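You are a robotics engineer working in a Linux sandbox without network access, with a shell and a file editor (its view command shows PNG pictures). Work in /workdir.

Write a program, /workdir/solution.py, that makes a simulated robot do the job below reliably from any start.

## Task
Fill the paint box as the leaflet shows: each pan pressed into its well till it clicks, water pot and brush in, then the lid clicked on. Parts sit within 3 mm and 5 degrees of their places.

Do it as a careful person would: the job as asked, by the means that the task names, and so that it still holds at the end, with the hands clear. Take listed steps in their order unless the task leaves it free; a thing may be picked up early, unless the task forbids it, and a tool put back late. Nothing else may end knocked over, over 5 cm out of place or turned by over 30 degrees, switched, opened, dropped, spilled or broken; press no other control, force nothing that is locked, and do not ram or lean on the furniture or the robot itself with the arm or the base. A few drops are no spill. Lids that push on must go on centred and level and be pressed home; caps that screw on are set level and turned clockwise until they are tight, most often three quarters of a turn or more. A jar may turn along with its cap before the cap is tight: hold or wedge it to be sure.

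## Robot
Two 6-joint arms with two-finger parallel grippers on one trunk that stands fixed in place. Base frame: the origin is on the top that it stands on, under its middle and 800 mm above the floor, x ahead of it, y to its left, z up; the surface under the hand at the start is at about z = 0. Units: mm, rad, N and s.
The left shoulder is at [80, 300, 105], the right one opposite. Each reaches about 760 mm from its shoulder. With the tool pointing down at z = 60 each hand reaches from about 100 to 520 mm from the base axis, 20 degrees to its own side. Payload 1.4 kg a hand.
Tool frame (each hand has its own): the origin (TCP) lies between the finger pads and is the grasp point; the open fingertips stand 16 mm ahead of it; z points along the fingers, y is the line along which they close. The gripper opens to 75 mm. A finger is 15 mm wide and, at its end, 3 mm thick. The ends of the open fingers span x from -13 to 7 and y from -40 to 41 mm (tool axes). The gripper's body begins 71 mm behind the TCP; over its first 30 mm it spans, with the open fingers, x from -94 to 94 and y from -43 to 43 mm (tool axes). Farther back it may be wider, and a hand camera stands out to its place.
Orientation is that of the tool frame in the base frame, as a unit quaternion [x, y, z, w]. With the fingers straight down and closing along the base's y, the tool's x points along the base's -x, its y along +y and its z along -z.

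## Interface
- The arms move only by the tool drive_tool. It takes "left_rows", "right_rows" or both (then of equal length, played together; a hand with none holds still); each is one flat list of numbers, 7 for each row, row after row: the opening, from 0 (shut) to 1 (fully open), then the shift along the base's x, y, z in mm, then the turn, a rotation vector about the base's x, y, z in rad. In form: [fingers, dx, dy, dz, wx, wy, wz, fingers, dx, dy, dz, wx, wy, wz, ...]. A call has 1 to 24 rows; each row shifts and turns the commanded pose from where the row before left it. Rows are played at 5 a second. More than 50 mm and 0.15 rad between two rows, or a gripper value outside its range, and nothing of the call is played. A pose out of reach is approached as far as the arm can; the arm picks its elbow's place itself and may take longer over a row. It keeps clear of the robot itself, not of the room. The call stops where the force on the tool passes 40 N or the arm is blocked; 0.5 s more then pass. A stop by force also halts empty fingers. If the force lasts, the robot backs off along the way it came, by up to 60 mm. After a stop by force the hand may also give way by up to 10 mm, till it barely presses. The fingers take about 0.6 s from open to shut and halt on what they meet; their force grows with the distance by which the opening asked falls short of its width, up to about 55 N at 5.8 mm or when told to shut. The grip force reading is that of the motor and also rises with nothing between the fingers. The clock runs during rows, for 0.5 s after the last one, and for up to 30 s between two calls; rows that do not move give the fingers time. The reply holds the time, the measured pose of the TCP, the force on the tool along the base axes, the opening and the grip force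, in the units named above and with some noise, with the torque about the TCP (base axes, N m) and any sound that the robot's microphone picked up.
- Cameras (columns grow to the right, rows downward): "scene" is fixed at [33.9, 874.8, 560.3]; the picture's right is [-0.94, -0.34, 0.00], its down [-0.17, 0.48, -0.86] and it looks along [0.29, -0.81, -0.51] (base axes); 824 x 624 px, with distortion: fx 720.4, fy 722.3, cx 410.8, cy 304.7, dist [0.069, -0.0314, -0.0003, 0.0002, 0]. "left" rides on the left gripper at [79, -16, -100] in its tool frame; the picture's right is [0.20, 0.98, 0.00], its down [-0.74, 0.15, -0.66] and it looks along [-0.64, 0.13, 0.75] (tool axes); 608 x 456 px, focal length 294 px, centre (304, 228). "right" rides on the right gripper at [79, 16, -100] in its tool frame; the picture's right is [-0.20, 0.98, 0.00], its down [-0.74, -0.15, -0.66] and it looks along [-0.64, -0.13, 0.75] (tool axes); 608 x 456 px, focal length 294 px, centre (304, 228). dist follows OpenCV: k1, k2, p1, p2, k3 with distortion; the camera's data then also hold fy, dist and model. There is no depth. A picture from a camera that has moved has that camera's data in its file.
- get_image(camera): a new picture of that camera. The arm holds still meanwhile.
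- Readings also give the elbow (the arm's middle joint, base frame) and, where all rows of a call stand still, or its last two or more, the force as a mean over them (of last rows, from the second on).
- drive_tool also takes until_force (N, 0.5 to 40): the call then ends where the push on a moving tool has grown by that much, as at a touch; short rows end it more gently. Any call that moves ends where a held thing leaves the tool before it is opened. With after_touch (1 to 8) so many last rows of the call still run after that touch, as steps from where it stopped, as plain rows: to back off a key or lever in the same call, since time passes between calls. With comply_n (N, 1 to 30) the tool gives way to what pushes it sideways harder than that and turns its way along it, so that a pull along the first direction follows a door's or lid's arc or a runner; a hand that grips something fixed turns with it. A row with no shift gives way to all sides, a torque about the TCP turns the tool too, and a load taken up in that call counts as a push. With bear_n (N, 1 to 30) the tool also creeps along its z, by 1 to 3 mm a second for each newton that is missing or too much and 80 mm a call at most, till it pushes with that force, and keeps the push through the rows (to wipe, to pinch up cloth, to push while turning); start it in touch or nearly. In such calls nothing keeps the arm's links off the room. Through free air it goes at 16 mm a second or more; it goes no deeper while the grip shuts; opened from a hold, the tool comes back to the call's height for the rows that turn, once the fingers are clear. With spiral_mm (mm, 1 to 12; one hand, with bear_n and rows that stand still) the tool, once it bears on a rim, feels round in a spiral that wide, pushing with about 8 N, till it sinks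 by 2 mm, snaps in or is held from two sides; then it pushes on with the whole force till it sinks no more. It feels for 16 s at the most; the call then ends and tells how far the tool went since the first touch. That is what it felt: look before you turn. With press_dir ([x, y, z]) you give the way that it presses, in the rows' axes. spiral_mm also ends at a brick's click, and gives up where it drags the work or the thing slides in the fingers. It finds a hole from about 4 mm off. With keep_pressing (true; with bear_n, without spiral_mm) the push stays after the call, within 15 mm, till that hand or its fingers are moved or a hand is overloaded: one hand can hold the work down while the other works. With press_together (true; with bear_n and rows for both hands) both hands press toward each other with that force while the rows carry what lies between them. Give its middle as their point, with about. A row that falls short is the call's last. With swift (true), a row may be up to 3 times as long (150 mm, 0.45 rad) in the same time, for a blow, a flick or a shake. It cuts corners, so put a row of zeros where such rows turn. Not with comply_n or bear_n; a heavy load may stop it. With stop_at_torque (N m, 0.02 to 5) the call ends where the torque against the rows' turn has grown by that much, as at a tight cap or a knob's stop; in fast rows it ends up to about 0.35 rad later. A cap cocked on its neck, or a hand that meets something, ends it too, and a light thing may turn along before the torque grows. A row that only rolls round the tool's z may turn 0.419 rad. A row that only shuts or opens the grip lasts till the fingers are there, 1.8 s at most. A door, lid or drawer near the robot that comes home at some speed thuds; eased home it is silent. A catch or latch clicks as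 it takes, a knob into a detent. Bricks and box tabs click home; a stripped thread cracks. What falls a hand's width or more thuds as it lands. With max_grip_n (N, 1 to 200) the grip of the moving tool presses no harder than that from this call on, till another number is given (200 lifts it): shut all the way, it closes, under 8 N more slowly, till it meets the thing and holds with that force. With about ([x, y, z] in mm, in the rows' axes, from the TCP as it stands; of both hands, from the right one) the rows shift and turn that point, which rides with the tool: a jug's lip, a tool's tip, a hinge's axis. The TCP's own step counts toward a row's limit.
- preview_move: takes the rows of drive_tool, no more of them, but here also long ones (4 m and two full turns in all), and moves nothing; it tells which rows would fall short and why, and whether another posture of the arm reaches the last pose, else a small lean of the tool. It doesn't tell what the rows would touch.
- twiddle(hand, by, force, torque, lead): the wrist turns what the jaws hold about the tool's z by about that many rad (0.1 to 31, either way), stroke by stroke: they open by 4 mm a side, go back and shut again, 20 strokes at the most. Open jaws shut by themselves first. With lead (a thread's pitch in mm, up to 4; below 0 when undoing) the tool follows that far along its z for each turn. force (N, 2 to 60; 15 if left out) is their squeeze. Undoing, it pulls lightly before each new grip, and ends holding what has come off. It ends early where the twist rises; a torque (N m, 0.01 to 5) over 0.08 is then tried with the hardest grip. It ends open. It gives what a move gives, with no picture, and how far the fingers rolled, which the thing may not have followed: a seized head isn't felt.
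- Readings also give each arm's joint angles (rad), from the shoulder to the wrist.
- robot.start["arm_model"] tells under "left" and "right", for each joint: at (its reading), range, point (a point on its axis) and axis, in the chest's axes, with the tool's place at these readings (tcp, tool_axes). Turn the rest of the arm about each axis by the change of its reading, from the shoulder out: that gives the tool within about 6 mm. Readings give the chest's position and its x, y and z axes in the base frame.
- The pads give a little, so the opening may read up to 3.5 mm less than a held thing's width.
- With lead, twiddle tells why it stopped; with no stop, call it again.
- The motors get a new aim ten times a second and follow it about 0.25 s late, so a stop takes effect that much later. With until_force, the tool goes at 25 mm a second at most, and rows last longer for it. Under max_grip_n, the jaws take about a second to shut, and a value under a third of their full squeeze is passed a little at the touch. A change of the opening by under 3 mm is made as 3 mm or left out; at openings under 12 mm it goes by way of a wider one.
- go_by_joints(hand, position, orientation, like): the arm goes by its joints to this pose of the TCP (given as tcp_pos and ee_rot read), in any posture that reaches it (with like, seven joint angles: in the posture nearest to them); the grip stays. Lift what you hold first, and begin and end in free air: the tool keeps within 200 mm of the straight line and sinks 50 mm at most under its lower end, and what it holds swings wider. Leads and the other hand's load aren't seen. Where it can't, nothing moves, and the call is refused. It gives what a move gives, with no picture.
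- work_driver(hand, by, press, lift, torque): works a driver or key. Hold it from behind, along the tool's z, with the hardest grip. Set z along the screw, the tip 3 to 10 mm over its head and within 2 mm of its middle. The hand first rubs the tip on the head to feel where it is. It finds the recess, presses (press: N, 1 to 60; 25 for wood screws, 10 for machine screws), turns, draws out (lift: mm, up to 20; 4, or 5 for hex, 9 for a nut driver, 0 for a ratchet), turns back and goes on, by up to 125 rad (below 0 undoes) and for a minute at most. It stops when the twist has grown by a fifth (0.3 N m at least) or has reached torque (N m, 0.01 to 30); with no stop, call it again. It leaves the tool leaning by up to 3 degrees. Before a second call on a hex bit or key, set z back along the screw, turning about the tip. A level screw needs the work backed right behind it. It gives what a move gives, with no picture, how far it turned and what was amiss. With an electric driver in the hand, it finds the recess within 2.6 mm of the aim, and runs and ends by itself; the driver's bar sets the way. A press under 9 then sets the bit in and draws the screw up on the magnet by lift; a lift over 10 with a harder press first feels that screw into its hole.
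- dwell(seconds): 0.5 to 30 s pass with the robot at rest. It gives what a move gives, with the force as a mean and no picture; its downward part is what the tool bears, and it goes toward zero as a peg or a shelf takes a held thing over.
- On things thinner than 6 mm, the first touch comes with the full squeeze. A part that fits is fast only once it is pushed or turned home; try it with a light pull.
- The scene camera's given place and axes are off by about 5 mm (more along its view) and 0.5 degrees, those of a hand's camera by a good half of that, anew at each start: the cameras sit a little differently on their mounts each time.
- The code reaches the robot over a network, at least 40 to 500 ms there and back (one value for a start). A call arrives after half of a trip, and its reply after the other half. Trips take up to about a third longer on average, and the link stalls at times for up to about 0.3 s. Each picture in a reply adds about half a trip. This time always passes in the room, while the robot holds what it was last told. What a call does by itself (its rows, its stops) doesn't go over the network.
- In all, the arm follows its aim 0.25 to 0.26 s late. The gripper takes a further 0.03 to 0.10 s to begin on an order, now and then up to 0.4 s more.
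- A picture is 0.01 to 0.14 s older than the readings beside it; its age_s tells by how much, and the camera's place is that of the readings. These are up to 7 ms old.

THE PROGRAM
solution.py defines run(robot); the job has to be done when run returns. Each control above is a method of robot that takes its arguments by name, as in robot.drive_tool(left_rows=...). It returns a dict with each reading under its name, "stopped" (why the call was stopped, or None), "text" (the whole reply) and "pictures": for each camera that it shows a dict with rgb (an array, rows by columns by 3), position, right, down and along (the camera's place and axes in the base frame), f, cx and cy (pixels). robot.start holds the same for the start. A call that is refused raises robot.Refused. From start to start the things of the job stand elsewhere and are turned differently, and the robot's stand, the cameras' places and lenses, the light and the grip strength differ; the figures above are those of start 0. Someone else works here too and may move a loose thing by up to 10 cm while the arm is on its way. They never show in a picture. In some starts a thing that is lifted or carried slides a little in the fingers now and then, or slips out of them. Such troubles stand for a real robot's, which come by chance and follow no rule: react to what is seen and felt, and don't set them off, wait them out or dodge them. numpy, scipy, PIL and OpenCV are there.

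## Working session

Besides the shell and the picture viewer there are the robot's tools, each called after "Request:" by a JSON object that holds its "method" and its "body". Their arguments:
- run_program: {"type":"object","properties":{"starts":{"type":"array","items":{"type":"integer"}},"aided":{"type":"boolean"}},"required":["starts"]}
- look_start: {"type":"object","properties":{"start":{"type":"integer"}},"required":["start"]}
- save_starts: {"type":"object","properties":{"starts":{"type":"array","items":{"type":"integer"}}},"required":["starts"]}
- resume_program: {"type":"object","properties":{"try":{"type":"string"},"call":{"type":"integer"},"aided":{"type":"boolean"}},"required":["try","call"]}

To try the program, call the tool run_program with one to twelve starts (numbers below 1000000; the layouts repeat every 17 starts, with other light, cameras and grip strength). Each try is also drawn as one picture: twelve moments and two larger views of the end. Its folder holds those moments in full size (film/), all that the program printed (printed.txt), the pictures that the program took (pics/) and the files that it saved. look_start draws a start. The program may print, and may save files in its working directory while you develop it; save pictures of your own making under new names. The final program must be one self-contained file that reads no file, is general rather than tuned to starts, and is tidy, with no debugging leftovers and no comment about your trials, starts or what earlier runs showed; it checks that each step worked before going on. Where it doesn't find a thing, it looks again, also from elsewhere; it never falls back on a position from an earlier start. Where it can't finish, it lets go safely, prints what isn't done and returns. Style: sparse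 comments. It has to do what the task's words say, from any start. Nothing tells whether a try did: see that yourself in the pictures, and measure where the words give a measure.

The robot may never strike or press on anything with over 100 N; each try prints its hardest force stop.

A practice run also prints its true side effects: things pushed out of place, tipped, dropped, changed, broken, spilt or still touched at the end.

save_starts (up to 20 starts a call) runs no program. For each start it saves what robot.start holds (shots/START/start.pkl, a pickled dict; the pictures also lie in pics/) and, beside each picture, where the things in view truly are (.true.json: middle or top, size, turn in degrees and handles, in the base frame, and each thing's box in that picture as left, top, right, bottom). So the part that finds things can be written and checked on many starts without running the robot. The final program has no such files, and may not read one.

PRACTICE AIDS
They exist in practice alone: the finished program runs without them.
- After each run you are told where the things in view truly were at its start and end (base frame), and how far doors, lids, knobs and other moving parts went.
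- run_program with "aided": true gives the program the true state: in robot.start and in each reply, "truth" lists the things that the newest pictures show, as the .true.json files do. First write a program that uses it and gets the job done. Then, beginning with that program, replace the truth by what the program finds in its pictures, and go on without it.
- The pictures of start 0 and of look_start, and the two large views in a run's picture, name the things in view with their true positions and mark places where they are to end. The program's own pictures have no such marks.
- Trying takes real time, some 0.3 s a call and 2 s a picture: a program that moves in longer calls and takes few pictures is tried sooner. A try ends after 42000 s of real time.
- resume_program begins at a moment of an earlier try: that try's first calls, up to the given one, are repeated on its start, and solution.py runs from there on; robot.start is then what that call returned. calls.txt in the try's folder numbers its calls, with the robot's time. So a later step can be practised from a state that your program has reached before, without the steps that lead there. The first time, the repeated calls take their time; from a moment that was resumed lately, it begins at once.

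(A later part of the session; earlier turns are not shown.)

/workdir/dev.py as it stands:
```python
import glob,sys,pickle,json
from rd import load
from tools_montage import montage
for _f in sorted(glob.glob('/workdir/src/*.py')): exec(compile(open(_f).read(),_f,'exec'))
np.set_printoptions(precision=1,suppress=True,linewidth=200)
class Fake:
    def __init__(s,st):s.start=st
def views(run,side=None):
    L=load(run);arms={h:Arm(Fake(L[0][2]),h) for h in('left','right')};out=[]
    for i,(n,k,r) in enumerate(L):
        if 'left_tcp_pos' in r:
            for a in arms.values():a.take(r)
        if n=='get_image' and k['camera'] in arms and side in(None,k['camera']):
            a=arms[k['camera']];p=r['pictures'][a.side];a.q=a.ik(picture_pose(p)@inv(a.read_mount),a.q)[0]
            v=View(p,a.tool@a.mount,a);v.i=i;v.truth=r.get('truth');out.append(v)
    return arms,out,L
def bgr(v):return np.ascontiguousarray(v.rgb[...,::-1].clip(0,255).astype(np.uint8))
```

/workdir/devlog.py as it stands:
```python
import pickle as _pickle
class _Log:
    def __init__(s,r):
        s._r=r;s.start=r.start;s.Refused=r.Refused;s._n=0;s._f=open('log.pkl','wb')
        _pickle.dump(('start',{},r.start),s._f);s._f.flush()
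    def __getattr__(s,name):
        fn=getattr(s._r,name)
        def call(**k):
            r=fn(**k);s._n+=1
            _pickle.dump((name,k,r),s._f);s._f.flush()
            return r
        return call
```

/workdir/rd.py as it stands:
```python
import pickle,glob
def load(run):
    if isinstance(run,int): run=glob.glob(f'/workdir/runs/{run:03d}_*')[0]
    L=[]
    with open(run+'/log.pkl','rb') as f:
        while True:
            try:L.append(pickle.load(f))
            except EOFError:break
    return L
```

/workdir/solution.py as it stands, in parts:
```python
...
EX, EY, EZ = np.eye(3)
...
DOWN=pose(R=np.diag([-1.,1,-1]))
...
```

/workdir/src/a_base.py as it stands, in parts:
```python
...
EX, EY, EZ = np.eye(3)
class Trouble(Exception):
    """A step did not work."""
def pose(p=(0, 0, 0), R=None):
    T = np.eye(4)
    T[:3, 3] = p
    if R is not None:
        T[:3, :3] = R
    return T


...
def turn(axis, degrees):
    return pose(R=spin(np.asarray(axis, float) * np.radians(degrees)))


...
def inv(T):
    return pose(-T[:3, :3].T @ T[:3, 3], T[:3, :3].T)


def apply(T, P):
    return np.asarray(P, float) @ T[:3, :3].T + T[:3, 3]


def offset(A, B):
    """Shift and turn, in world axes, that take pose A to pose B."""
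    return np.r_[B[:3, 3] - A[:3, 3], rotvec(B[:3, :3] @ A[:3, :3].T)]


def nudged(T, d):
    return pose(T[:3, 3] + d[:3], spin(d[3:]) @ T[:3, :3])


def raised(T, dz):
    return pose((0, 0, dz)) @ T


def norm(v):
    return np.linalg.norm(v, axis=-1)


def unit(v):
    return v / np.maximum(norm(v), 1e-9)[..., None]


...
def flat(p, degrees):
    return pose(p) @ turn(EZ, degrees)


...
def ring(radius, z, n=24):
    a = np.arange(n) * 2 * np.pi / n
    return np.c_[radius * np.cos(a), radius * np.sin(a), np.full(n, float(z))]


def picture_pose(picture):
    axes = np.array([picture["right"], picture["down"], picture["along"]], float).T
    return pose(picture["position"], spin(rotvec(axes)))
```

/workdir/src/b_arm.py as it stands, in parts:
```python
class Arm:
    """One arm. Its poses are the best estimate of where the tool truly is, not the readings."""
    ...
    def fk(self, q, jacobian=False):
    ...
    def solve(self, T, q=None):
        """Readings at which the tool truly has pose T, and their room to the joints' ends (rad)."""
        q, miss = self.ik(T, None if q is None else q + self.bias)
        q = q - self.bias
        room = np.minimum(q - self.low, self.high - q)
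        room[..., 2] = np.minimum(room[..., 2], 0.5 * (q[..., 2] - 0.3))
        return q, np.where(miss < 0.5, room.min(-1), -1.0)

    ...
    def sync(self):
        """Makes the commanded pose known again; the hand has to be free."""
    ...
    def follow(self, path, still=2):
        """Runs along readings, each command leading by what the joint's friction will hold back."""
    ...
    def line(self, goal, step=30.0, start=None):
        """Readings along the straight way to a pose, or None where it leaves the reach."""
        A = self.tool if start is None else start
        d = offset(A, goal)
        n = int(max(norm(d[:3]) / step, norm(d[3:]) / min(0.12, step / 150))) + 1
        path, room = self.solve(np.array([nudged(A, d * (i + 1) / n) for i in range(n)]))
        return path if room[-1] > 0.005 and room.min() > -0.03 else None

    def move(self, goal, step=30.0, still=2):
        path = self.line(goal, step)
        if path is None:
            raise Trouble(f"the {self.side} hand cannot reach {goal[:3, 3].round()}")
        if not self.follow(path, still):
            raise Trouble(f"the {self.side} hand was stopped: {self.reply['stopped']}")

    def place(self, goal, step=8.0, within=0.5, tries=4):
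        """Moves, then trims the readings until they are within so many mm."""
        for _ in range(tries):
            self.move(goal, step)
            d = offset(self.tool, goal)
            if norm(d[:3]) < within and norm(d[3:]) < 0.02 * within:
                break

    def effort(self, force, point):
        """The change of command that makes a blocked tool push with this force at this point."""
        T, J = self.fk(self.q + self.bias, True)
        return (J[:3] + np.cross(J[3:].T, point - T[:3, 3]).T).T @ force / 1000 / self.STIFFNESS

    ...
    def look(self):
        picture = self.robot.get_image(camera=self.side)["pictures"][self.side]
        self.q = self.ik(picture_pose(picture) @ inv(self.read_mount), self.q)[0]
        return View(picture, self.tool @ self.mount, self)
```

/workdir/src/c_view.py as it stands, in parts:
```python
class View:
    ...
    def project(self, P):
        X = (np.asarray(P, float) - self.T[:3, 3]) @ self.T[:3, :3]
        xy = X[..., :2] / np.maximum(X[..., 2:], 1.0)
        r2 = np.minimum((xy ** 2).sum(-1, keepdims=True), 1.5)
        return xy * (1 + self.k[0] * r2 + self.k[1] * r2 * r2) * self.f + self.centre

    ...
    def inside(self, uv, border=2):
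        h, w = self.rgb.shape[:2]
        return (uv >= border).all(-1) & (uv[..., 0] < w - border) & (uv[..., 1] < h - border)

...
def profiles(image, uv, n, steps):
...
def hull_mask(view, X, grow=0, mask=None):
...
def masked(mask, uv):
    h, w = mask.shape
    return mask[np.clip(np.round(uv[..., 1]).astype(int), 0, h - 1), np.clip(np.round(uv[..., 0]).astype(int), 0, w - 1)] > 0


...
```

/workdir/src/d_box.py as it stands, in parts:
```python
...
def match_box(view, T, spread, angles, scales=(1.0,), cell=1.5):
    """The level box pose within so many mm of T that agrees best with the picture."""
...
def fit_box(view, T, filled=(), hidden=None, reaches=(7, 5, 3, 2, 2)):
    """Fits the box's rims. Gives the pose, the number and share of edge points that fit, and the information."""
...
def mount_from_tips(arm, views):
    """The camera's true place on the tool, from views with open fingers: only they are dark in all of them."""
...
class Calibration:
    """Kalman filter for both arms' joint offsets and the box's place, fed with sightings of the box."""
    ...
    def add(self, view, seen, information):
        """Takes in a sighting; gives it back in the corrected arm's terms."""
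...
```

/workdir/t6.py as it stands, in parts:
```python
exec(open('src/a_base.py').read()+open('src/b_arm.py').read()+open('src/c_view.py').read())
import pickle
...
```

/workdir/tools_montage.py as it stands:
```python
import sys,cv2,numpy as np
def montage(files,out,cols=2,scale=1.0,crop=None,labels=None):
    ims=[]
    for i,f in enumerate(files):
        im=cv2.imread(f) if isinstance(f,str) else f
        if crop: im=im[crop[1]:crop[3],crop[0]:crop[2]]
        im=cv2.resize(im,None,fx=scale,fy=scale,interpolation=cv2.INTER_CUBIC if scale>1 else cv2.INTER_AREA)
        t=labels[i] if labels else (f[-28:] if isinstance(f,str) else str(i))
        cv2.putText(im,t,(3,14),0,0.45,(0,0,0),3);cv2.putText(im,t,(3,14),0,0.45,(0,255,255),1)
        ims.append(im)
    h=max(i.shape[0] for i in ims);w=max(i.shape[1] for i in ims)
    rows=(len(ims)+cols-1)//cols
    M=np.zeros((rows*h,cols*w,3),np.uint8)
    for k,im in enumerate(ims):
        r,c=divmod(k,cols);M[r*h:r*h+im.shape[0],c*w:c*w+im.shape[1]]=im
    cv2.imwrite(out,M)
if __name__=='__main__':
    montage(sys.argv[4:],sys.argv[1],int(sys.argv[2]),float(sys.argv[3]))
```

View /workdir/tmp/m.png

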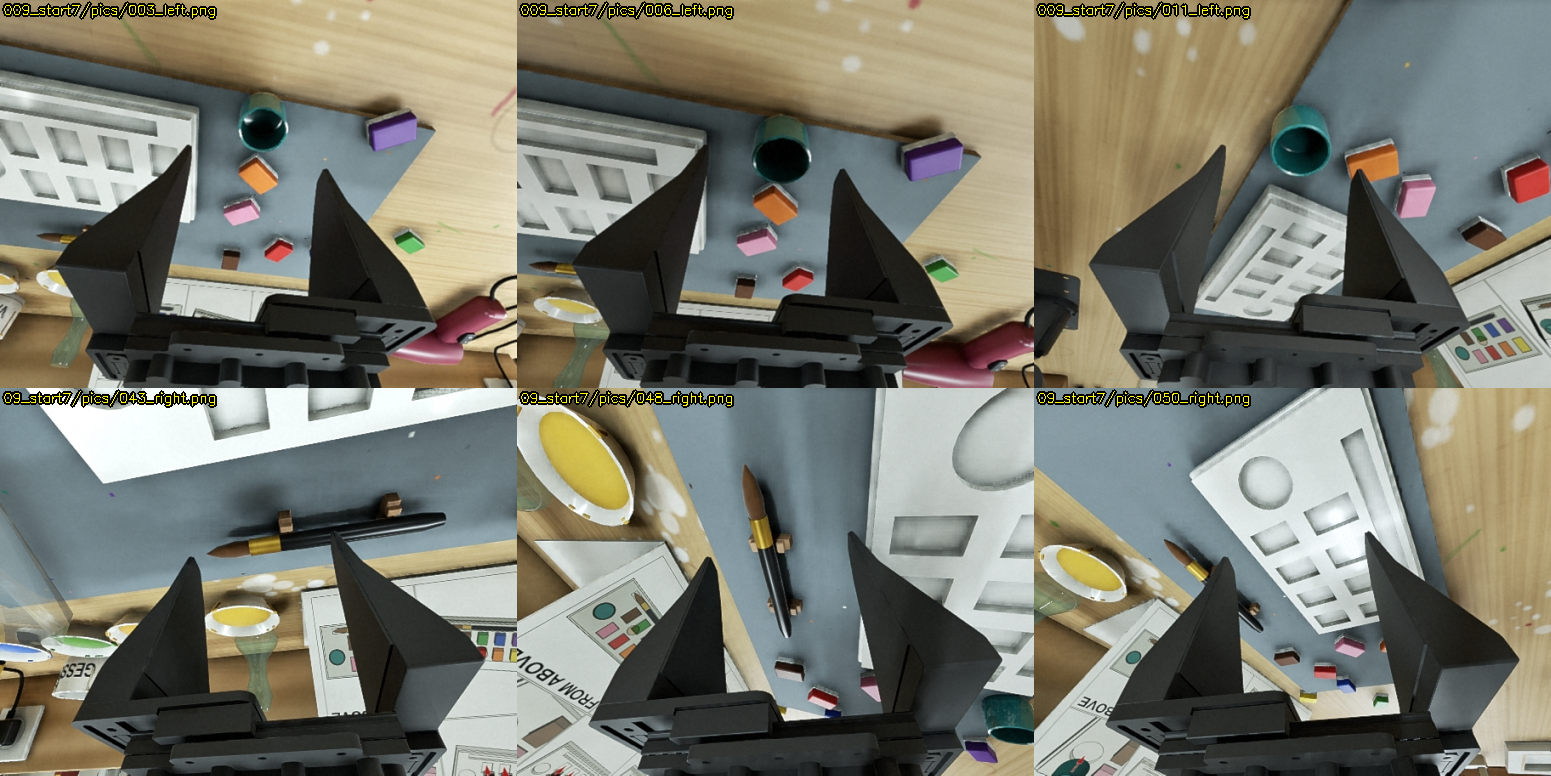

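View /workdir/tmp/m2.png

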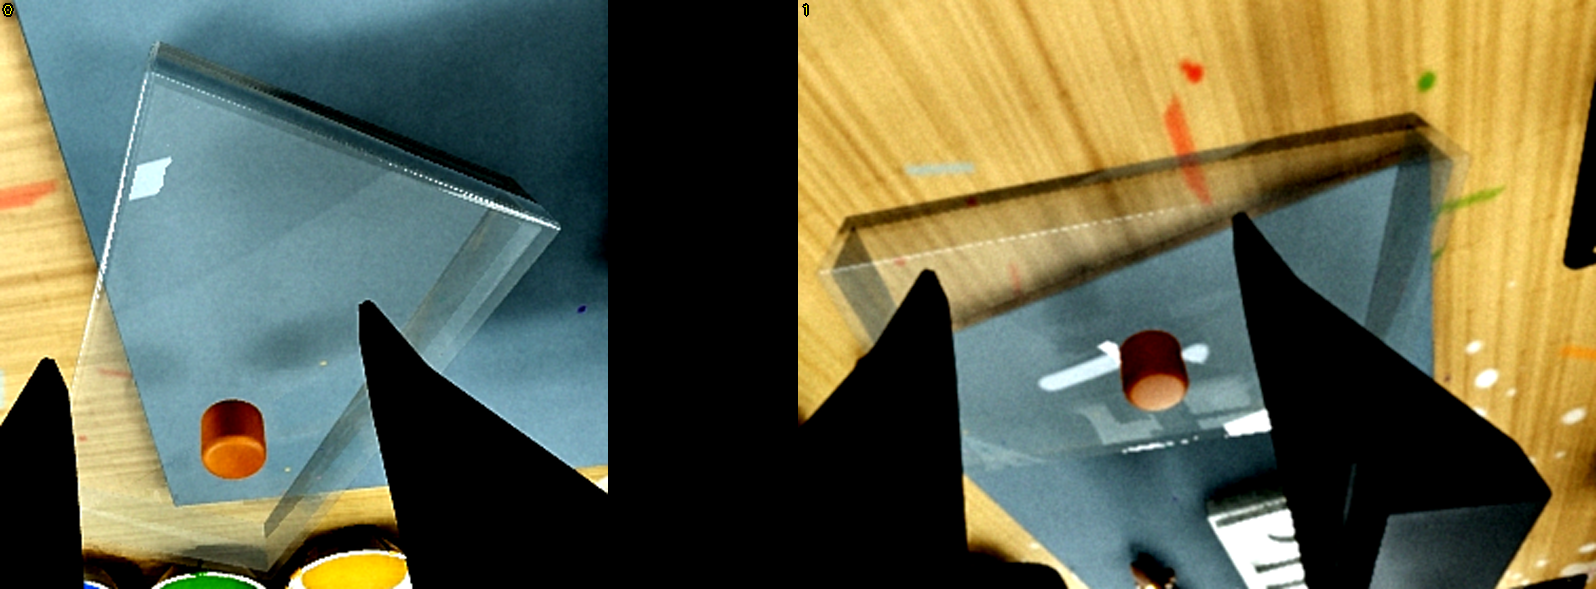

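```bash
cd /workdir
cat > t11.py <<'E'
from dev import *
from scipy.optimize import minimize
def fmask(v,arm):
    m=None
    for s in(1,-1):
        g=v.gap/2
        P=[(x,s*(g+y),z) for x,y,z in[(8,0,14),(8,2,14),(-7,0,16),(-7,2,16),(8,6,-7),(8,0,-60),(8,22,-60),(-90,0,-60),(-90,10,-60)]]
        m=hull_mask(v,apply(v.T@inv(arm.mount),P),3,m)
    return m
def calibrated(run,side):
    arms,V,L=views(run,side);a=arms[side];st=L[0][2]
    m=mount_from_tips(a,V);a.mount=m if m is not None else a.mount
    b=[t for t in st['truth'] if t['name'].startswith('short')][0]['centre'];box=flat((b[0]-125,b[1],28),0)
    cal=Calibration(list(arms.values()),box);cal.P[12:,12:]*=1e-4
    for v in V[::-1]:
        v.place(a.fk(v.q+a.bias)@a.mount);hid=fmask(v,a)
        T,n,sh,H=fit_box(v,match_box(v,cal.box,20,range(-4,5,2),(.95,1,1.05)),(),hid)
        if n>150 and sh>.7:cal.add(v,T,H);v.box=inv(v.T)@cal.add(v,T,H)
    for v in V:v.place(a.fk(v.q+a.bias)@a.mount)
    return a,V,st,box
def draw(im,v,T,segs,col=(0,0,255),s=1):
    for p,q in segs:
        uv=(v.project(apply(T,[p,q]))+.5)*s-.5;cv2.line(im,*[tuple(int(x) for x in np.clip(u*16,-1e6,1e6)) for u in uv],col,1,cv2.LINE_AA,4)
def loop(P):return list(zip(P,np.roll(P,-1,0)))
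def rect(hx,hy,z):return np.array([(hx,hy,z),(-hx,hy,z),(-hx,-hy,z),(hx,-hy,z)],float)
if __name__=='__main__':
  a,V,st,box=calibrated('runs/009_start7','right');print(a.bias*1000,[hasattr(v,'box') for v in V])
  t=[t for t in st['truth'] if 'lid' in t['name']][0]
  T0=flat(np.array(t['centre'])-[0,0,27.6],t['yaw']+90)
  def score(v,T,segs,hid):
    tot=0
    for p,q in segs:
        n=int(norm(q-p)/2);X=apply(T,p+(q-p)*np.linspace(.03,.97,n)[:,None]);uv=v.project(X);t_=unit(uv[-1]-uv[0]);nn=np.tile([-t_[1],t_[0]],(n,1))
        pr=profiles(v.rgb,uv,nn,np.array([-1.,1]));g=norm(pr[:,1]-pr[:,0]);tot+=(np.minimum(g,15)*v.inside(uv)*~masked(hid,uv)).sum()
    return tot
  out=[]
  for v in[V[i] for i in(4,6,7,8)]:
    hid=fmask(v,a);best=None
    for H in range(30,40,1):
        segs=loop(rect(62.5,105,0))+loop(rect(62.5,105,H))+list(zip(rect(62.5,105,0),rect(62.5,105,H)))
        for k in range(3):
            x0=np.random.randn(6)*1.5
            r=minimize(lambda x:-score(v,nudged(T0,x*[1,1,1,.008,.008,.008]),segs,hid),x0,method='Nelder-Mead',options=dict(initial_simplex=np.vstack([x0,x0+np.eye(6)*2.5]),maxfev=250))
            if best is None or r.fun<best[0]:best=(r.fun,H,r.x,segs)
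    print(best[:3]);im=cv2.resize(np.clip((bgr(v)-140.)*1.8+128,0,255).astype(np.uint8),None,fx=1.4,fy=1.4);T=nudged(T0,best[2]*[1,1,1,.008,.008,.008])
    draw(im,v,T,[(p,p+(q-p)*.3) for p,q in best[3]]+loop(ring(12,best[1]))+loop(ring(12,55)),s=1.4);out.append(im[:520])
  montage(out,'tmp/m.png',2)
E
time python t11.py
```

```text
[ 35.3 -32.7  53.4 -69.7   3.4 -10.6] [False, False, True, False, True, True, False, False, False, False, False, False, True, False, False]
(np.float64(-7068.45068359375), 38, array([  2.5,  10.2, -11.9,   2.8,  -5. ,  -0.1]))
(np.float64(-7216.2939453125), 38, array([  3.9,   7.8, -12. ,   2.1,  -2.4,   0.7]))
(np.float64(-5527.91162109375), 34, array([ 7.7,  4.3, -1.6, -4. , -2.3, -0.6]))
(np.float64(-6307.82958984375), 34, array([ 5. ,  7.9, -6.7, -1.5, -0.9,  0.9]))
real	0m46.964s
user	0m46.758s
sys	0m0.184s
```

View /workdir/tmp/m.png

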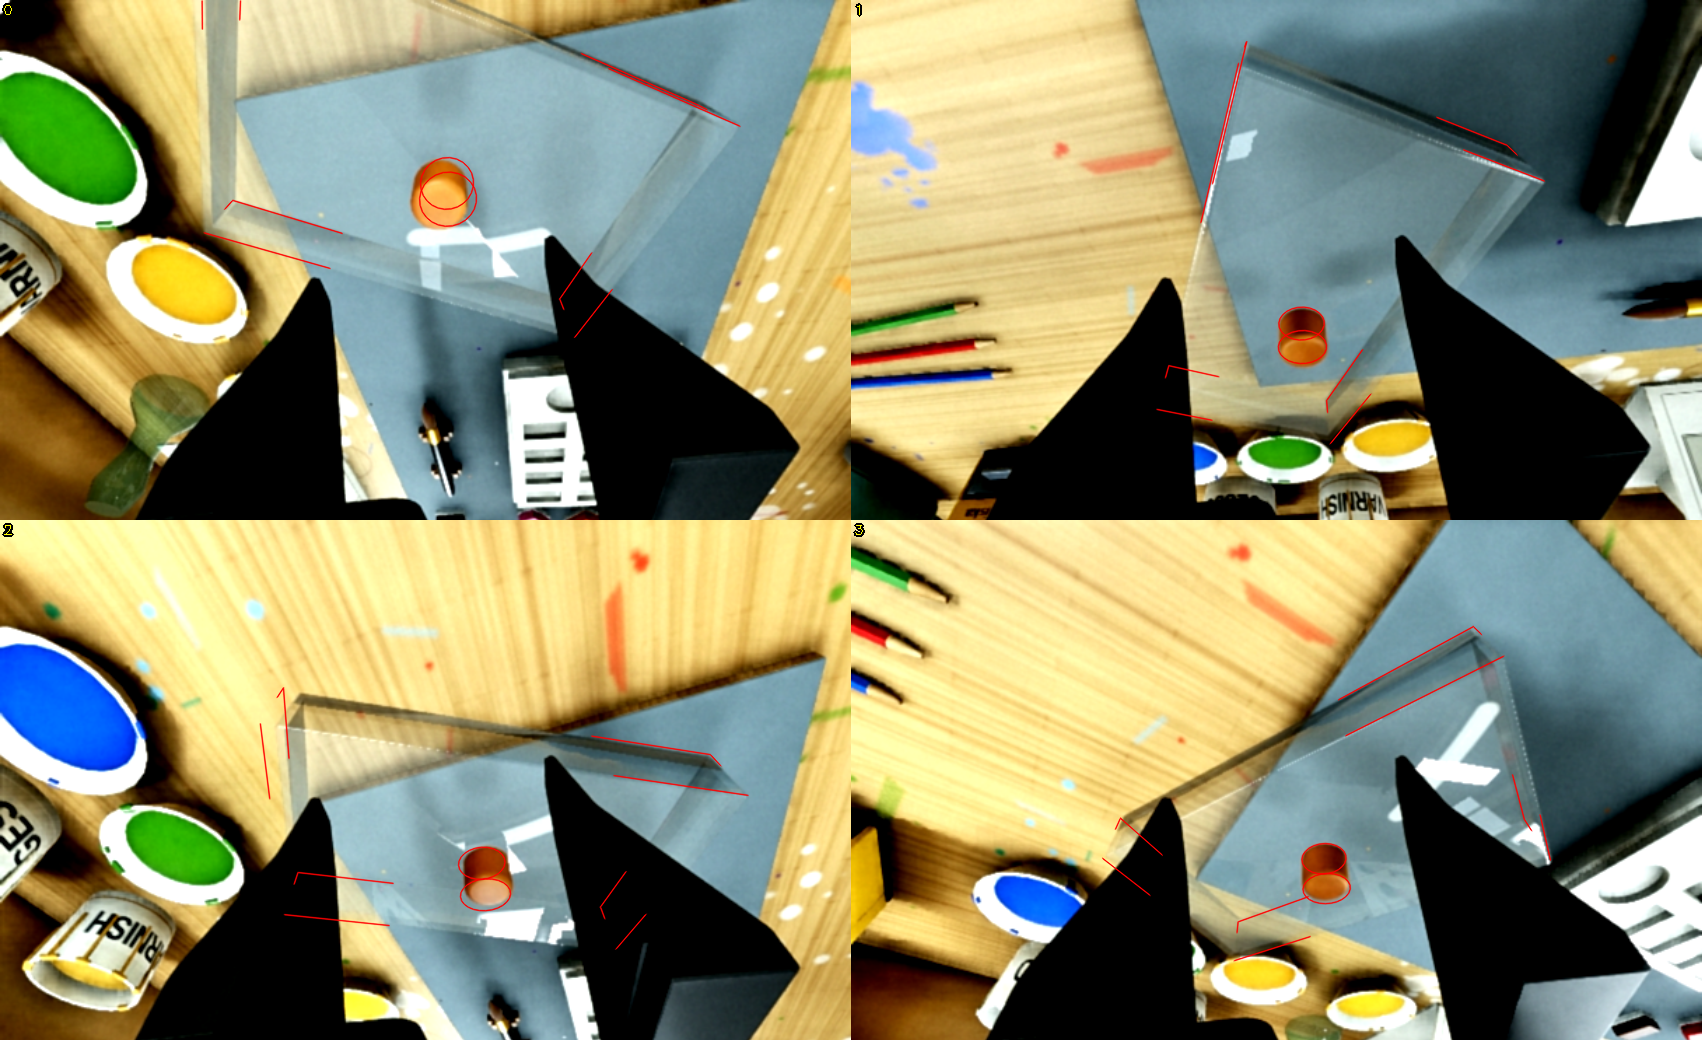

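```bash
cd /workdir && python - <<'E'
s=open('src/b_arm.py').read()
old=s[s.index("    def move(self"):s.index("    def effort(")]
new='''    def run(self, path, still=2):
        if path is None:
            raise Trouble(f"the {self.side} hand cannot reach")
        if not self.follow(path, still):
            raise Trouble(f"the {self.side} hand was stopped: {self.reply['stopped'] or 'out of reach'}")

    def move(self, goal, step=30.0, still=2):
        self.run(self.line(goal, step), still)

    def place(self, goal, step=8.0, within=1.2, tries=3):
        """Moves, then trims the readings until they are within so many mm."""
        for _ in range(tries):
            self.move(goal, step)
            d = offset(self.tool, goal)
            if norm(d[:3]) < within and norm(d[3:]) < 0.012 * within:
                break

    def outward(self, point):
        """A frame at the point with its x pointing away from the shoulder."""
        dx, dy = point[:2] - self.points[0, :2]
        return flat(point, np.degrees(np.arctan2(dy, dx)))

    def at_height(self, q, height):
        """Readings for the same pose no lower than a height, leant outward as far as the reach needs."""
        T = self.fk(q + self.bias)
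        if T[2, 3] > height - 1:
            return q
        T = raised(T, height - T[2, 3])
        F = self.outward(T[:3, 3])
        options, room = self.solve(np.array([F @ turn(EY, -a) @ inv(F) @ T for a in range(0, 45, 3)]), q)
        return options[np.argmax(np.minimum(room, 0.04))]

    def route(self, goal, height):
        """Readings that lead up to a height, over and down to the readings given."""
        def between(a, b):
            n = int(max(norm(offset(self.fk(a), self.fk(b))[:3]) / 32, abs(b - a).max() / 0.13)) + 1
            return list(np.linspace(a, b, n + 1)[1:])

        up, over = self.at_height(self.q, height), self.at_height(goal, height)
        way = [self.at_height(q, height - 5) for q in between(up, over)]
        return np.array(between(self.q, up) + [up] + way + [over] + between(over, goal))

'''
s=s.replace(old,new)
s=s.replace("""        picture = self.robot.get_image(camera=self.side)["pictures"][self.side]
""","""        picture = self.robot.get_image(camera=self.side)["pictures"][self.side]
""")
open('src/b_arm.py','w').write(s)
s=open('src/a_base.py').read()
s=s.replace('''def picture_pose''','''DOWN = pose(R=np.diag([-1.0, 1, -1]))  # a tool that points down, its camera on the -x side


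def picture_pose''')
open('src/a_base.py','w').write(s)
E
cat > exp7.py <<'E'
def fmask(v,arm):
    m=None
    for s in(1,-1):
        g=v.gap/2
        P=[(x,s*(g+y),z) for x,y,z in[(8,0,14),(8,2,14),(-7,0,16),(-7,2,16),(8,6,-7),(8,0,-60),(8,22,-60),(-90,0,-60),(-90,10,-60)]]
        m=hull_mask(v,apply(v.T@inv(arm.mount),P),3,m)
    return m
def run(robot):
    np.set_printoptions(precision=1,suppress=True,linewidth=200)
    robot=_Log(robot);st=robot.start
    arms=[Arm(robot,'left'),Arm(robot,'right')]
    P=lambda n:np.array([t for t in st['truth'] if t['name'].startswith(n)][0]['centre'],float)
    box=flat(P('short')+[-125,0,5],0);cal=Calibration(arms,box)
    def see(a,p,d,tw=0,low=80):
        F=a.outward(np.array(p,float))
        C=[F@turn(EY,-l)@turn(EZ,tw)@DOWN@pose((0,0,-max(d+e,(low-p[2])/np.cos(np.radians(l))))) for e in(0,40,80) for l in range(0,49,6)]
        C=np.array(C);q,room=a.solve(C);ok=(room>.04)
        if not ok.any():print('no view',p,d,tw);return
        try:a.run(a.route(q[ok.argmax()],95),3)
        except Trouble as e:print(e,p,a.reply['text'][:300]);a.sync()
        return a.look()
    def park(a):a.run(a.route(a.solve(pose((280,420*a.sign,150))@turn(EY,-12)@turn(EZ,20*a.sign)@DOWN)[0],120))
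    for a in arms:a.sync();park(a)
    robot.get_image(camera='scene')
    for a in arms[::-1]:
        V=[see(a,apply(box,(x,y*a.sign,0)),d,tw*a.sign) for x,y,d,tw in((0,0,110,0),(0,30,75,55),(0,-20,80,-45))]
        if a.sign>0:V+=[see(a,(x,y,10),130,tw) for x,y,tw in((200,110,0),(400,120,0),(440,290,0),(400,450,0),(240,420,0),(220,270,0))]
        else:V+=[see(a,(x,y,10),130,tw) for x,y,tw in((400,-120,0),(380,-330,0),(230,-260,0))]
        V=[v for v in V if v];m=mount_from_tips(a,V);print(a.side,None if m is None else m[:3,3]-a.read_mount[:3,3])
        if m is not None:a.mount=m
        for v in V[:3]:
            v.place(a.fk(v.q+a.bias)@a.mount)
            T,n,sh,H=fit_box(v,match_box(v,cal.box,40,range(-6,7,3),(.93,1,1.07)),(),fmask(v,a));print(n,round(sh,2),offset(cal.box,T)*[1,1,1,57,57,57])
            if n>100 and sh>.6:cal.add(v,T,H)
        print(a.bias*1000,cal.box[:3,3])
        for n in(('yellow','orange','red','pink','purple','blue','green','brown','little') if a.sign>0 else('paint box lid','short','little')):
            try:p=P(n)
            except IndexError:print('unseen',n);continue
            if n=='little' and (p[1]>0)!=(a.sign>0):continue
            for tw in((-30,35) if n in('little','short','paint box lid') or p[2] not in(8,17) else (np.random.uniform(-40,40),)):
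                see(a,p+[*np.random.randn(2)*5,0],75 if 'lid' in n else 55,tw,105 if 'lid' in n else 65)
        park(a)
E
cat src/[a-d]*.py devlog.py exp7.py > solution.py; python -m py_compile solution.py
```

```text
(no output)
```

Request:
{"method": "run_program", "body": {"starts": [26,22], "aided": true}}

```text
start 26: the program ran to its end; ended at 155 s after 76 calls; force stops 0; side effects: none; picture: runs/010_start26/film.png
truly, at the start (base frame, mm): little water pot middle [220.0, 103.0, 23.0], turned -90.0 degrees; short mop brush middle [360.0, -50.0, 23.0], turned 56.0 degrees; yellow paint pan middle [310.0, 149.0, 17.0], turned -103.0 degrees; orange paint pan middle [134.0, 253.0, 11.0], turned -14.0 degrees; red paint pan middle [309.0, 307.0, 8.0], turned 142.0 degrees; pink paint pan middle [273.0, 202.0, 17.0], turned 47.0 degrees; purple paint pan middle [146.0, 88.0, 14.0], turned 76.0 degrees; blue paint pan middle [426.0, 145.0, 12.0], turned -6.0 degrees; green paint pan middle [424.0, 201.0, 14.0], turned 94.0 degrees; brown paint pan middle [376.0, 329.0, 8.0], turned 9.0 degrees; paint box lid middle [281.0, -242.0, 37.0], turned 174.0 degrees; paint dish middle [500.0, -250.0, 11.0], turned 90.0 degrees; paint dish middle [510.0, -345.0, 11.0], turned 90.0 degrees; paint dish middle [500.0, -440.0, 11.0], turned 90.0 degrees; paint box leaflet middle [569.0, 150.0, 133.0], turned -94.0 degrees; dish of linseed oil middle [490.0, -130.0, 11.0], turned 90.0 degrees
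truly, at the end (base frame, mm): little water pot middle [220.0, 103.0, 23.0], turned -90.0 degrees; short mop brush middle [360.0, -50.0, 23.0], turned 56.0 degrees; yellow paint pan middle [310.0, 149.0, 17.0], turned -103.0 degrees; orange paint pan middle [134.0, 253.0, 11.0], turned -14.0 degrees; red paint pan middle [309.0, 307.0, 8.0], turned 142.0 degrees; pink paint pan middle [273.0, 202.0, 17.0], turned 47.0 degrees; purple paint pan middle [146.0, 88.0, 14.0], turned 76.0 degrees; blue paint pan middle [426.0, 145.0, 12.0], turned -6.0 degrees; green paint pan middle [424.0, 201.0, 14.0], turned 94.0 degrees; brown paint pan middle [376.0, 329.0, 8.0], turned 9.0 degrees; paint box lid middle [281.0, -242.0, 37.0], turned 174.0 degrees; hair dryer switch middle [468.0, 512.0, 51.0], turned to -12.0 degrees (shut -12.0, open 12.0); blunt pencil middle [314.0, -590.0, 3.0], turned 95.0 degrees; blunt pencil middle [342.0, -600.0, 3.0], turned 91.0 degrees; blunt pencil middle [370.0, -610.0, 3.0], turned 87.0 degrees; hair dryer middle [483.0, 468.0, 36.0], turned -90.0 degrees
truly, parts that move: hair dryer switch turns from -12 (shut) to 12 (open) degrees: -12 at the start, -12 to -12 on the way, -12 at the end; sharpener button slides from 0 (shut) to 4 (open) mm: -0 at the start, -0 to -0 on the way, -0 at the end; staple gun lever turns from 0 (shut) to 22 (open) degrees: -0 at the start, -0 to -0 on the way, -0 at the end
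right [ 2.3 -2.3 -1.3]
469 0.93 [ 11.8 -19.8   5.   -3.5   2.    3.3]
488 0.98 [-4.9 -0.1 -1.2 -0.2  0.2  0. ]
345 0.88 [1.9 3.  1.6 0.3 0.1 0.5]
[  5.3  10.4  -9.2 -69.4  -6.   52.5] [255.5 -44.3  28. ]
left [ 1.4  2.2 -1.2]
476 0.98 [-22.3 -14.    2.8  -2.2   0.1   1.8]
517 0.99 [-3.3 -0.3  0.7  0.4  0.1  0. ]
370 0.93 [-1.1 -3.1  1.4 -0.2 -0.4 -0.3]
[-38.2   4.5   7.1  20.   14.3 -35.5] [245.9 -41.   28. ]
the left hand was stopped: out of reach [132.9 249.6  11. ] time: 99.9
left_tcp_pos: [140.6, 233.7, 102.8]
left_ee_rot: [0.514, 0.857, -0.013, 0.017]
left_force: [2.5, -0.9, 2.3]
left_wrist_torque: [-0.09, 0.02, 0.07]
left_finger_gap: 75.0
left_finger_force: 0.1
left_joint angles: [0.784, -0.538, 0.0, 2.297, 1.344, 1.553, -0.297]
left_elbow: [-22.0, 381.0, 3
the left hand was stopped: out of reach [136.5 253.5  11. ] time: 102.2
left_tcp_pos: [140.4, 233.8, 102.8]
left_ee_rot: [0.504, 0.864, -0.014, 0.016]
left_force: [-0.1, -2.3, 1.0]
left_wrist_torque: [0.01, 0.02, -0.05]
left_finger_gap: 75.0
left_finger_force: 0.0
left_joint angles: [0.777, -0.538, 0.0, 2.297, 1.344, 1.552, -0.279]
left_elbow: [-22.0, 381.0,

start 22: the program ran to its end; ended at 165 s after 68 calls; force stops 0; side effects: none; picture: runs/010_start22/film.png
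truly, at the start (base frame, mm): little water pot middle [290.0, 53.0, 23.0], turned -115.0 degrees; short mop brush middle [410.0, -150.0, 23.0], turned 58.0 degrees; yellow paint pan middle [468.0, 235.0, 8.0], turned -176.0 degrees; orange paint pan middle [262.0, -12.0, 17.0], turned 61.0 degrees; red paint pan middle [395.0, 129.0, 17.0], turned 55.0 degrees; pink paint pan middle [345.0, 3.0, 17.0], turned -90.0 degrees; purple paint pan middle [223.0, 96.0, 17.0], turned 6.0 degrees; blue paint pan middle [402.0, 214.0, 8.0], turned -173.0 degrees; green paint pan middle [353.0, 237.0, 8.0], turned -105.0 degrees; brown paint pan middle [473.0, 131.0, 14.0], turned 91.0 degrees; paint box lid middle [363.0, -349.0, 37.0], turned -170.0 degrees; hair dryer switch middle [518.0, 412.0, 51.0], turned to -12.0 degrees (shut -12.0, open 12.0); dish of linseed oil middle [540.0, -230.0, 11.0], turned 90.0 degrees; paint box board middle [335.0, -150.0, 11.0], turned -90.0 degrees; paint dish middle [550.0, -350.0, 11.0], turned 90.0 degrees; hair dryer middle [533.0, 368.0, 36.0], turned -90.0 degrees
truly, at the end (base frame, mm): little water pot middle [290.0, 53.0, 23.0], turned -115.0 degrees; short mop brush middle [410.0, -150.0, 23.0], turned 58.0 degrees; yellow paint pan middle [468.0, 235.0, 8.0], turned -176.0 degrees; orange paint pan middle [262.0, -12.0, 17.0], turned 61.0 degrees; red paint pan middle [395.0, 129.0, 17.0], turned 55.0 degrees; pink paint pan middle [345.0, 3.0, 17.0], turned -90.0 degrees; purple paint pan middle [223.0, 96.0, 17.0], turned 6.0 degrees; blue paint pan middle [402.0, 214.0, 8.0], turned -173.0 degrees; green paint pan middle [353.0, 237.0, 8.0], turned -105.0 degrees; brown paint pan middle [473.0, 131.0, 14.0],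 turned 91.0 degrees; paint box lid middle [363.0, -349.0, 37.0], turned -170.0 degrees; hair dryer switch middle [518.0, 412.0, 51.0], turned to -12.0 degrees (shut -12.0, open 12.0); staple gun lever middle [275.0, 677.0, 137.0], turned to -0.0 degrees (shut 0.0, open 22.0); staple gun middle [290.0, 680.0, 53.0], turned -170.0 degrees; porcelain paint box middle [285.0, -150.0, 19.0], turned -90.0 degrees; paint dish middle [550.0, -350.0, 11.0], turned 90.0 degrees
truly, parts that move: hair dryer switch turns from -12 (shut) to 12 (open) degrees: -12 at the start, -12 to -12 on the way, -12 at the end; staple gun lever turns from 0 (shut) to 22 (open) degrees: -0 at the start, -0 to -0 on the way, -0 at the end
right [-1.7  0.7 -2.8]
500 0.97 [ 7.2  8.2  0.9  0.8 -3.   3.9]
413 0.98 [-3.6 -0.6  0.1 -0.  -0.3 -0. ]
401 0.9 [ 1.7  4.8  0.2  0.8 -0.1  0.4]
[-10.5   7.7   2.8  44.7 -16.   48.2] [ 276.1 -148.    28. ]
left [0.5 2.5 0.5]
493 0.96 [  8.3 -14.    9.4  -2.7  -1.1   3.4]
482 0.94 [ 0.2 -2.   0.5  0.1 -0.4  0. ]
426 0.99 [-3.  -0.6  1.6 -0.  -0.1 -0.3]
[ -3.3   2.2  20.5  29.3 -14.2 -49.1] [ 275.5 -149.    28. ]
```

```bash
cd /workdir && python - <<'E'
from dev import *
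L=load('runs/010_start26');a=Arm(Fake(L[0][2]),'left')
for i,(n,k,r) in enumerate(L):
    if 'out of reach' in r.get('text',''):
        print(i,[l for l in r['text'].split('\n') if not l.startswith(('right','chest'))]);print(np.reshape(k['left_rows'],(-1,7)).round(2))
print(L[0][2]['arm_model']['left'])
E
```

```text
48 ['time: 99.9', 'left_tcp_pos: [140.6, 233.7, 102.8]', 'left_ee_rot: [0.514, 0.857, -0.013, 0.017]', 'left_force: [2.5, -0.9, 2.3]', 'left_wrist_torque: [-0.09, 0.02, 0.07]', 'left_finger_gap: 75.0', 'left_finger_force: 0.1', 'left_joint angles: [0.784, -0.538, 0.0, 2.297, 1.344, 1.553, -0.297]', 'left_elbow: [-22.0, 381.0, 332.1]', "left hand out of reach, approached as far as the arm can: row 9 (row 9: the arm would meet the robot's body; short by 13.0 mm and 0.035 rad)", "left joints allow a turn about the tool's z of: [0.349, 0.0]"]
[[  1.    2.9  -2.   37.7  -0.   -0.   -0. ]
 [  1.    0.    0.    0.    0.    0.    0. ]
 [  1.  -33.2  16.6   5.6   0.    0.   -0.1]
 [  1.  -28.1  14.7   6.7   0.   -0.   -0.1]
 [  1.  -26.9  16.2   2.9   0.   -0.   -0.1]
 [  1.  -25.3  17.4  -0.8   0.   -0.   -0.1]
 [  1.  -23.4  18.2  -4.5   0.   -0.   -0.1]
 [  1.  -20.4  19.2  -7.9   0.   -0.   -0.1]
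 [  1.  -18.7  18.3 -11.3   0.   -0.   -0.1]
 [  1.    0.    0.    0.    0.    0.    0. ]
 [  1.    2.5  -2.7 -32.    0.    0.   -0. ]
 [  1.    0.    0.    0.    0.    0.    0. ]
 [  1.    0.    0.    0.    0.    0.    0. ]
 [  1.    0.    0.    0.    0.    0.    0. ]]
51 ['time: 102.2', 'left_tcp_pos: [140.4, 233.8, 102.8]', 'left_ee_rot: [0.504, 0.864, -0.014, 0.016]', 'left_force: [-0.1, -2.3, 1.0]', 'left_wrist_torque: [0.01, 0.02, -0.05]', 'left_finger_gap: 75.0', 'left_finger_force: 0.0', 'left_joint angles: [0.777, -0.538, 0.0, 2.297, 1.344, 1.552, -0.279]', 'left_elbow: [-22.0, 381.0, 332.1]', "left hand out of reach, approached as far as the arm can: row 3 (row 3: the arm would meet the robot's body; short by 2.0 mm and 0.052 rad)", "left joints allow a turn about the tool's z of: [0.349, 0.0]"]
[[  1.    0.    0.    0.    0.    0.    0. ]
 [  1.    0.    0.    0.    0.    0.    0. ]
 [  1.   -1.4   2.8  -1.1  -0.    0.    0.1]
 [  1.   -1.4   2.8  -1.1  -0.    0.    0.1]
 [  1.   -0.7   1.1  -0.6  -0.    0.    0.1]
 [  1.   -0.7   1.1  -0.6  -0.    0.    0.1]
 [  1.   -1.4   1.4  -0.4   0.    0.    0.1]
 [  1.   -1.4   1.4  -0.4   0.    0.    0.1]
 [  1.    0.5   1.2  -0.6   0.   -0.    0.1]
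 [  1.    0.5   1.2  -0.6   0.   -0.    0.1]
 [  1.    0.4   0.2  -0.6  -0.    0.    0.1]
 [  1.    0.4   0.2  -0.6  -0.    0.    0.1]
 [  1.    0.6   0.2  -0.5  -0.    0.    0.1]
 [  1.    0.6   0.2  -0.5  -0.    0.    0.1]
 [  1.    0.    0.    0.    0.    0.    0. ]
 [  1.    3.5  -1.4 -32.    0.    0.    0. ]
 [  1.    0.    0.    0.    0.    0.    0. ]
 [  1.    0.    0.    0.    0.    0.    0. ]
 [  1.    0.    0.    0.    0.    0.    0. ]]
{'at': [0.00873, 0.44174, 0.0, 1.29887, 1.41407, 1.55928, 0.01379], 'range': [[-2.58309, 3.01942], [-1.53589, 2.05949], [0.0, 0.0], [0.03491, 3.05433], [-1.53589, 1.53589], [0.03491, 3.10669], [-2.05949, 2.05949]], 'point': [[60.0, 300.0, -40.9], [80.0, 299.8, 0.0], [80.0, 299.8, 0.0], [192.9, 298.8, 238.7], [444.5, 296.6, 256.4], [483.0, 296.3, 181.9], [443.0, 296.2, 147.1]], 'axis': [[0.0, 0.0, -1.0], [0.0088, 1.0, 0.0], [0.0, 0.0, 0.0], [0.0088, 1.0, 0.0], [0.0088, 1.0, 0.0], [0.9999, -0.0088, -0.0131], [0.0132, 0.0115, 0.9998]], 'slides': [False, False, False, False, False, False, False], 'tcp': [397.3, 294.5, 16.7], 'tool_axes': [[-0.9999, -0.0049, 0.0133], [-0.0051, 0.9999, -0.0114], [-0.0132, -0.0115, -0.9998]]}
```

View /workdir/runs/010_start26/film.png

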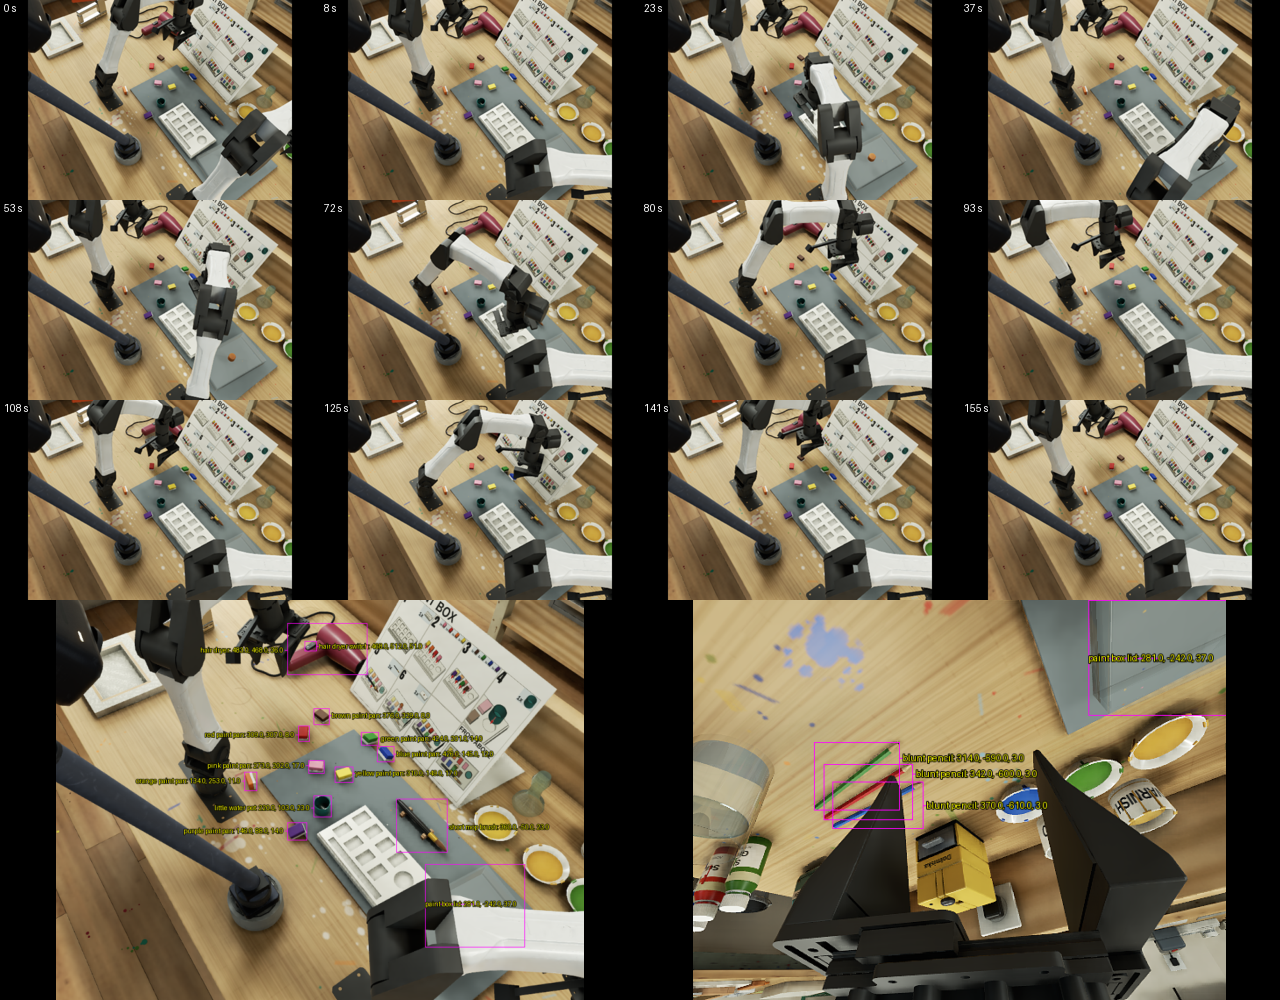

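```bash
cd /workdir && cat > exp8.py <<'E'
def run(robot):
    import pickle
    np.set_printoptions(precision=1,suppress=True,linewidth=200)
    a=Arm(robot,'left');a.sync();a.run(a.route(a.solve(pose((260,230,110))@turn(EZ,-20)@DOWN)[0],110))
    rng=np.random.default_rng(0);out=[];C=a.fk(a.command)
    while len(out)<330:
        p=(rng.uniform(100,230),rng.uniform(180,380),rng.uniform(15,110)) if len(out)%3 else (rng.uniform(90,200),rng.uniform(-40,130),rng.uniform(15,110))
        T=a.outward(np.array(p))@turn(EY,rng.uniform(-35,35))@turn(EX,rng.uniform(-20,20))@turn(EZ,rng.uniform(-110,110))@DOWN
        q,room=a.solve(T)
        if room<.04:continue
        P=a.fk(np.linspace(a.command,q,7));rows=[[.6,*offset(A,B)] for A,B in zip(P,P[1:])]
        r=robot.preview_move(left_rows=np.ravel(rows).tolist());out.append((q,r['text']))
        if len(out)<6:print(list(r.keys()),r['text'])
    pickle.dump((out,robot.start),open('probe.pkl','wb'))
E
cat src/[a-d]*.py exp8.py > solution.py
```

```text
(no output)
```

Request:
{"method": "run_program", "body": {"starts": [26], "aided": true}}

```text
start 26: the program ran to its end; ended at 50 s after 332 calls; force stops 0; side effects: none; picture: runs/011_start26/film.png
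truly, at the start (base frame, mm): little water pot middle [220.0, 103.0, 23.0], turned -90.0 degrees; short mop brush middle [360.0, -50.0, 23.0], turned 56.0 degrees; yellow paint pan middle [310.0, 149.0, 17.0], turned -103.0 degrees; orange paint pan middle [134.0, 253.0, 11.0], turned -14.0 degrees; red paint pan middle [309.0, 307.0, 8.0], turned 142.0 degrees; pink paint pan middle [273.0, 202.0, 17.0], turned 47.0 degrees; purple paint pan middle [146.0, 88.0, 14.0], turned 76.0 degrees; blue paint pan middle [426.0, 145.0, 12.0], turned -6.0 degrees; green paint pan middle [424.0, 201.0, 14.0], turned 94.0 degrees; brown paint pan middle [376.0, 329.0, 8.0], turned 9.0 degrees; paint box lid middle [281.0, -242.0, 37.0], turned 174.0 degrees; paint dish middle [500.0, -250.0, 11.0], turned 90.0 degrees; paint dish middle [510.0, -345.0, 11.0], turned 90.0 degrees; paint dish middle [500.0, -440.0, 11.0], turned 90.0 degrees; paint box leaflet middle [569.0, 150.0, 133.0], turned -94.0 degrees; dish of linseed oil middle [490.0, -130.0, 11.0], turned 90.0 degrees
truly, at the end (base frame, mm): little water pot middle [220.0, 103.0, 23.0], turned -90.0 degrees; short mop brush middle [360.0, -50.0, 23.0], turned 56.0 degrees; yellow paint pan middle [310.0, 149.0, 17.0], turned -103.0 degrees; orange paint pan middle [134.0, 253.0, 11.0], turned -14.0 degrees; red paint pan middle [309.0, 307.0, 8.0], turned 142.0 degrees; pink paint pan middle [273.0, 202.0, 17.0], turned 47.0 degrees; purple paint pan middle [146.0, 88.0, 14.0], turned 76.0 degrees; blue paint pan middle [426.0, 145.0, 12.0], turned -6.0 degrees; green paint pan middle [424.0, 201.0, 14.0], turned 94.0 degrees; brown paint pan middle [376.0, 329.0, 8.0], turned 9.0 degrees; paint box lid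 middle [281.0, -242.0, 37.0], turned 174.0 degrees; paint dish middle [500.0, -250.0, 11.0], turned 90.0 degrees; paint dish middle [510.0, -345.0, 11.0], turned 90.0 degrees; paint dish middle [500.0, -440.0, 11.0], turned 90.0 degrees; dish of linseed oil middle [490.0, -130.0, 11.0], turned 90.0 degrees; varnish tub middle [615.0, -290.0, 30.0], turned -90.0 degrees
['stopped', 'text', 'every row is in reach', 'truth', 'pictures'] every row is in reach
['stopped', 'text', 'every row is in reach', 'truth', 'pictures'] every row is in reach
['stopped', 'text', 'every row is in reach', 'truth', 'pictures'] every row is in reach
['stopped', 'text', 'every row is in reach', 'truth', 'pictures'] every row is in reach
['stopped', 'text', 'every row is in reach', 'truth', 'pictures'] every row is in reach
```

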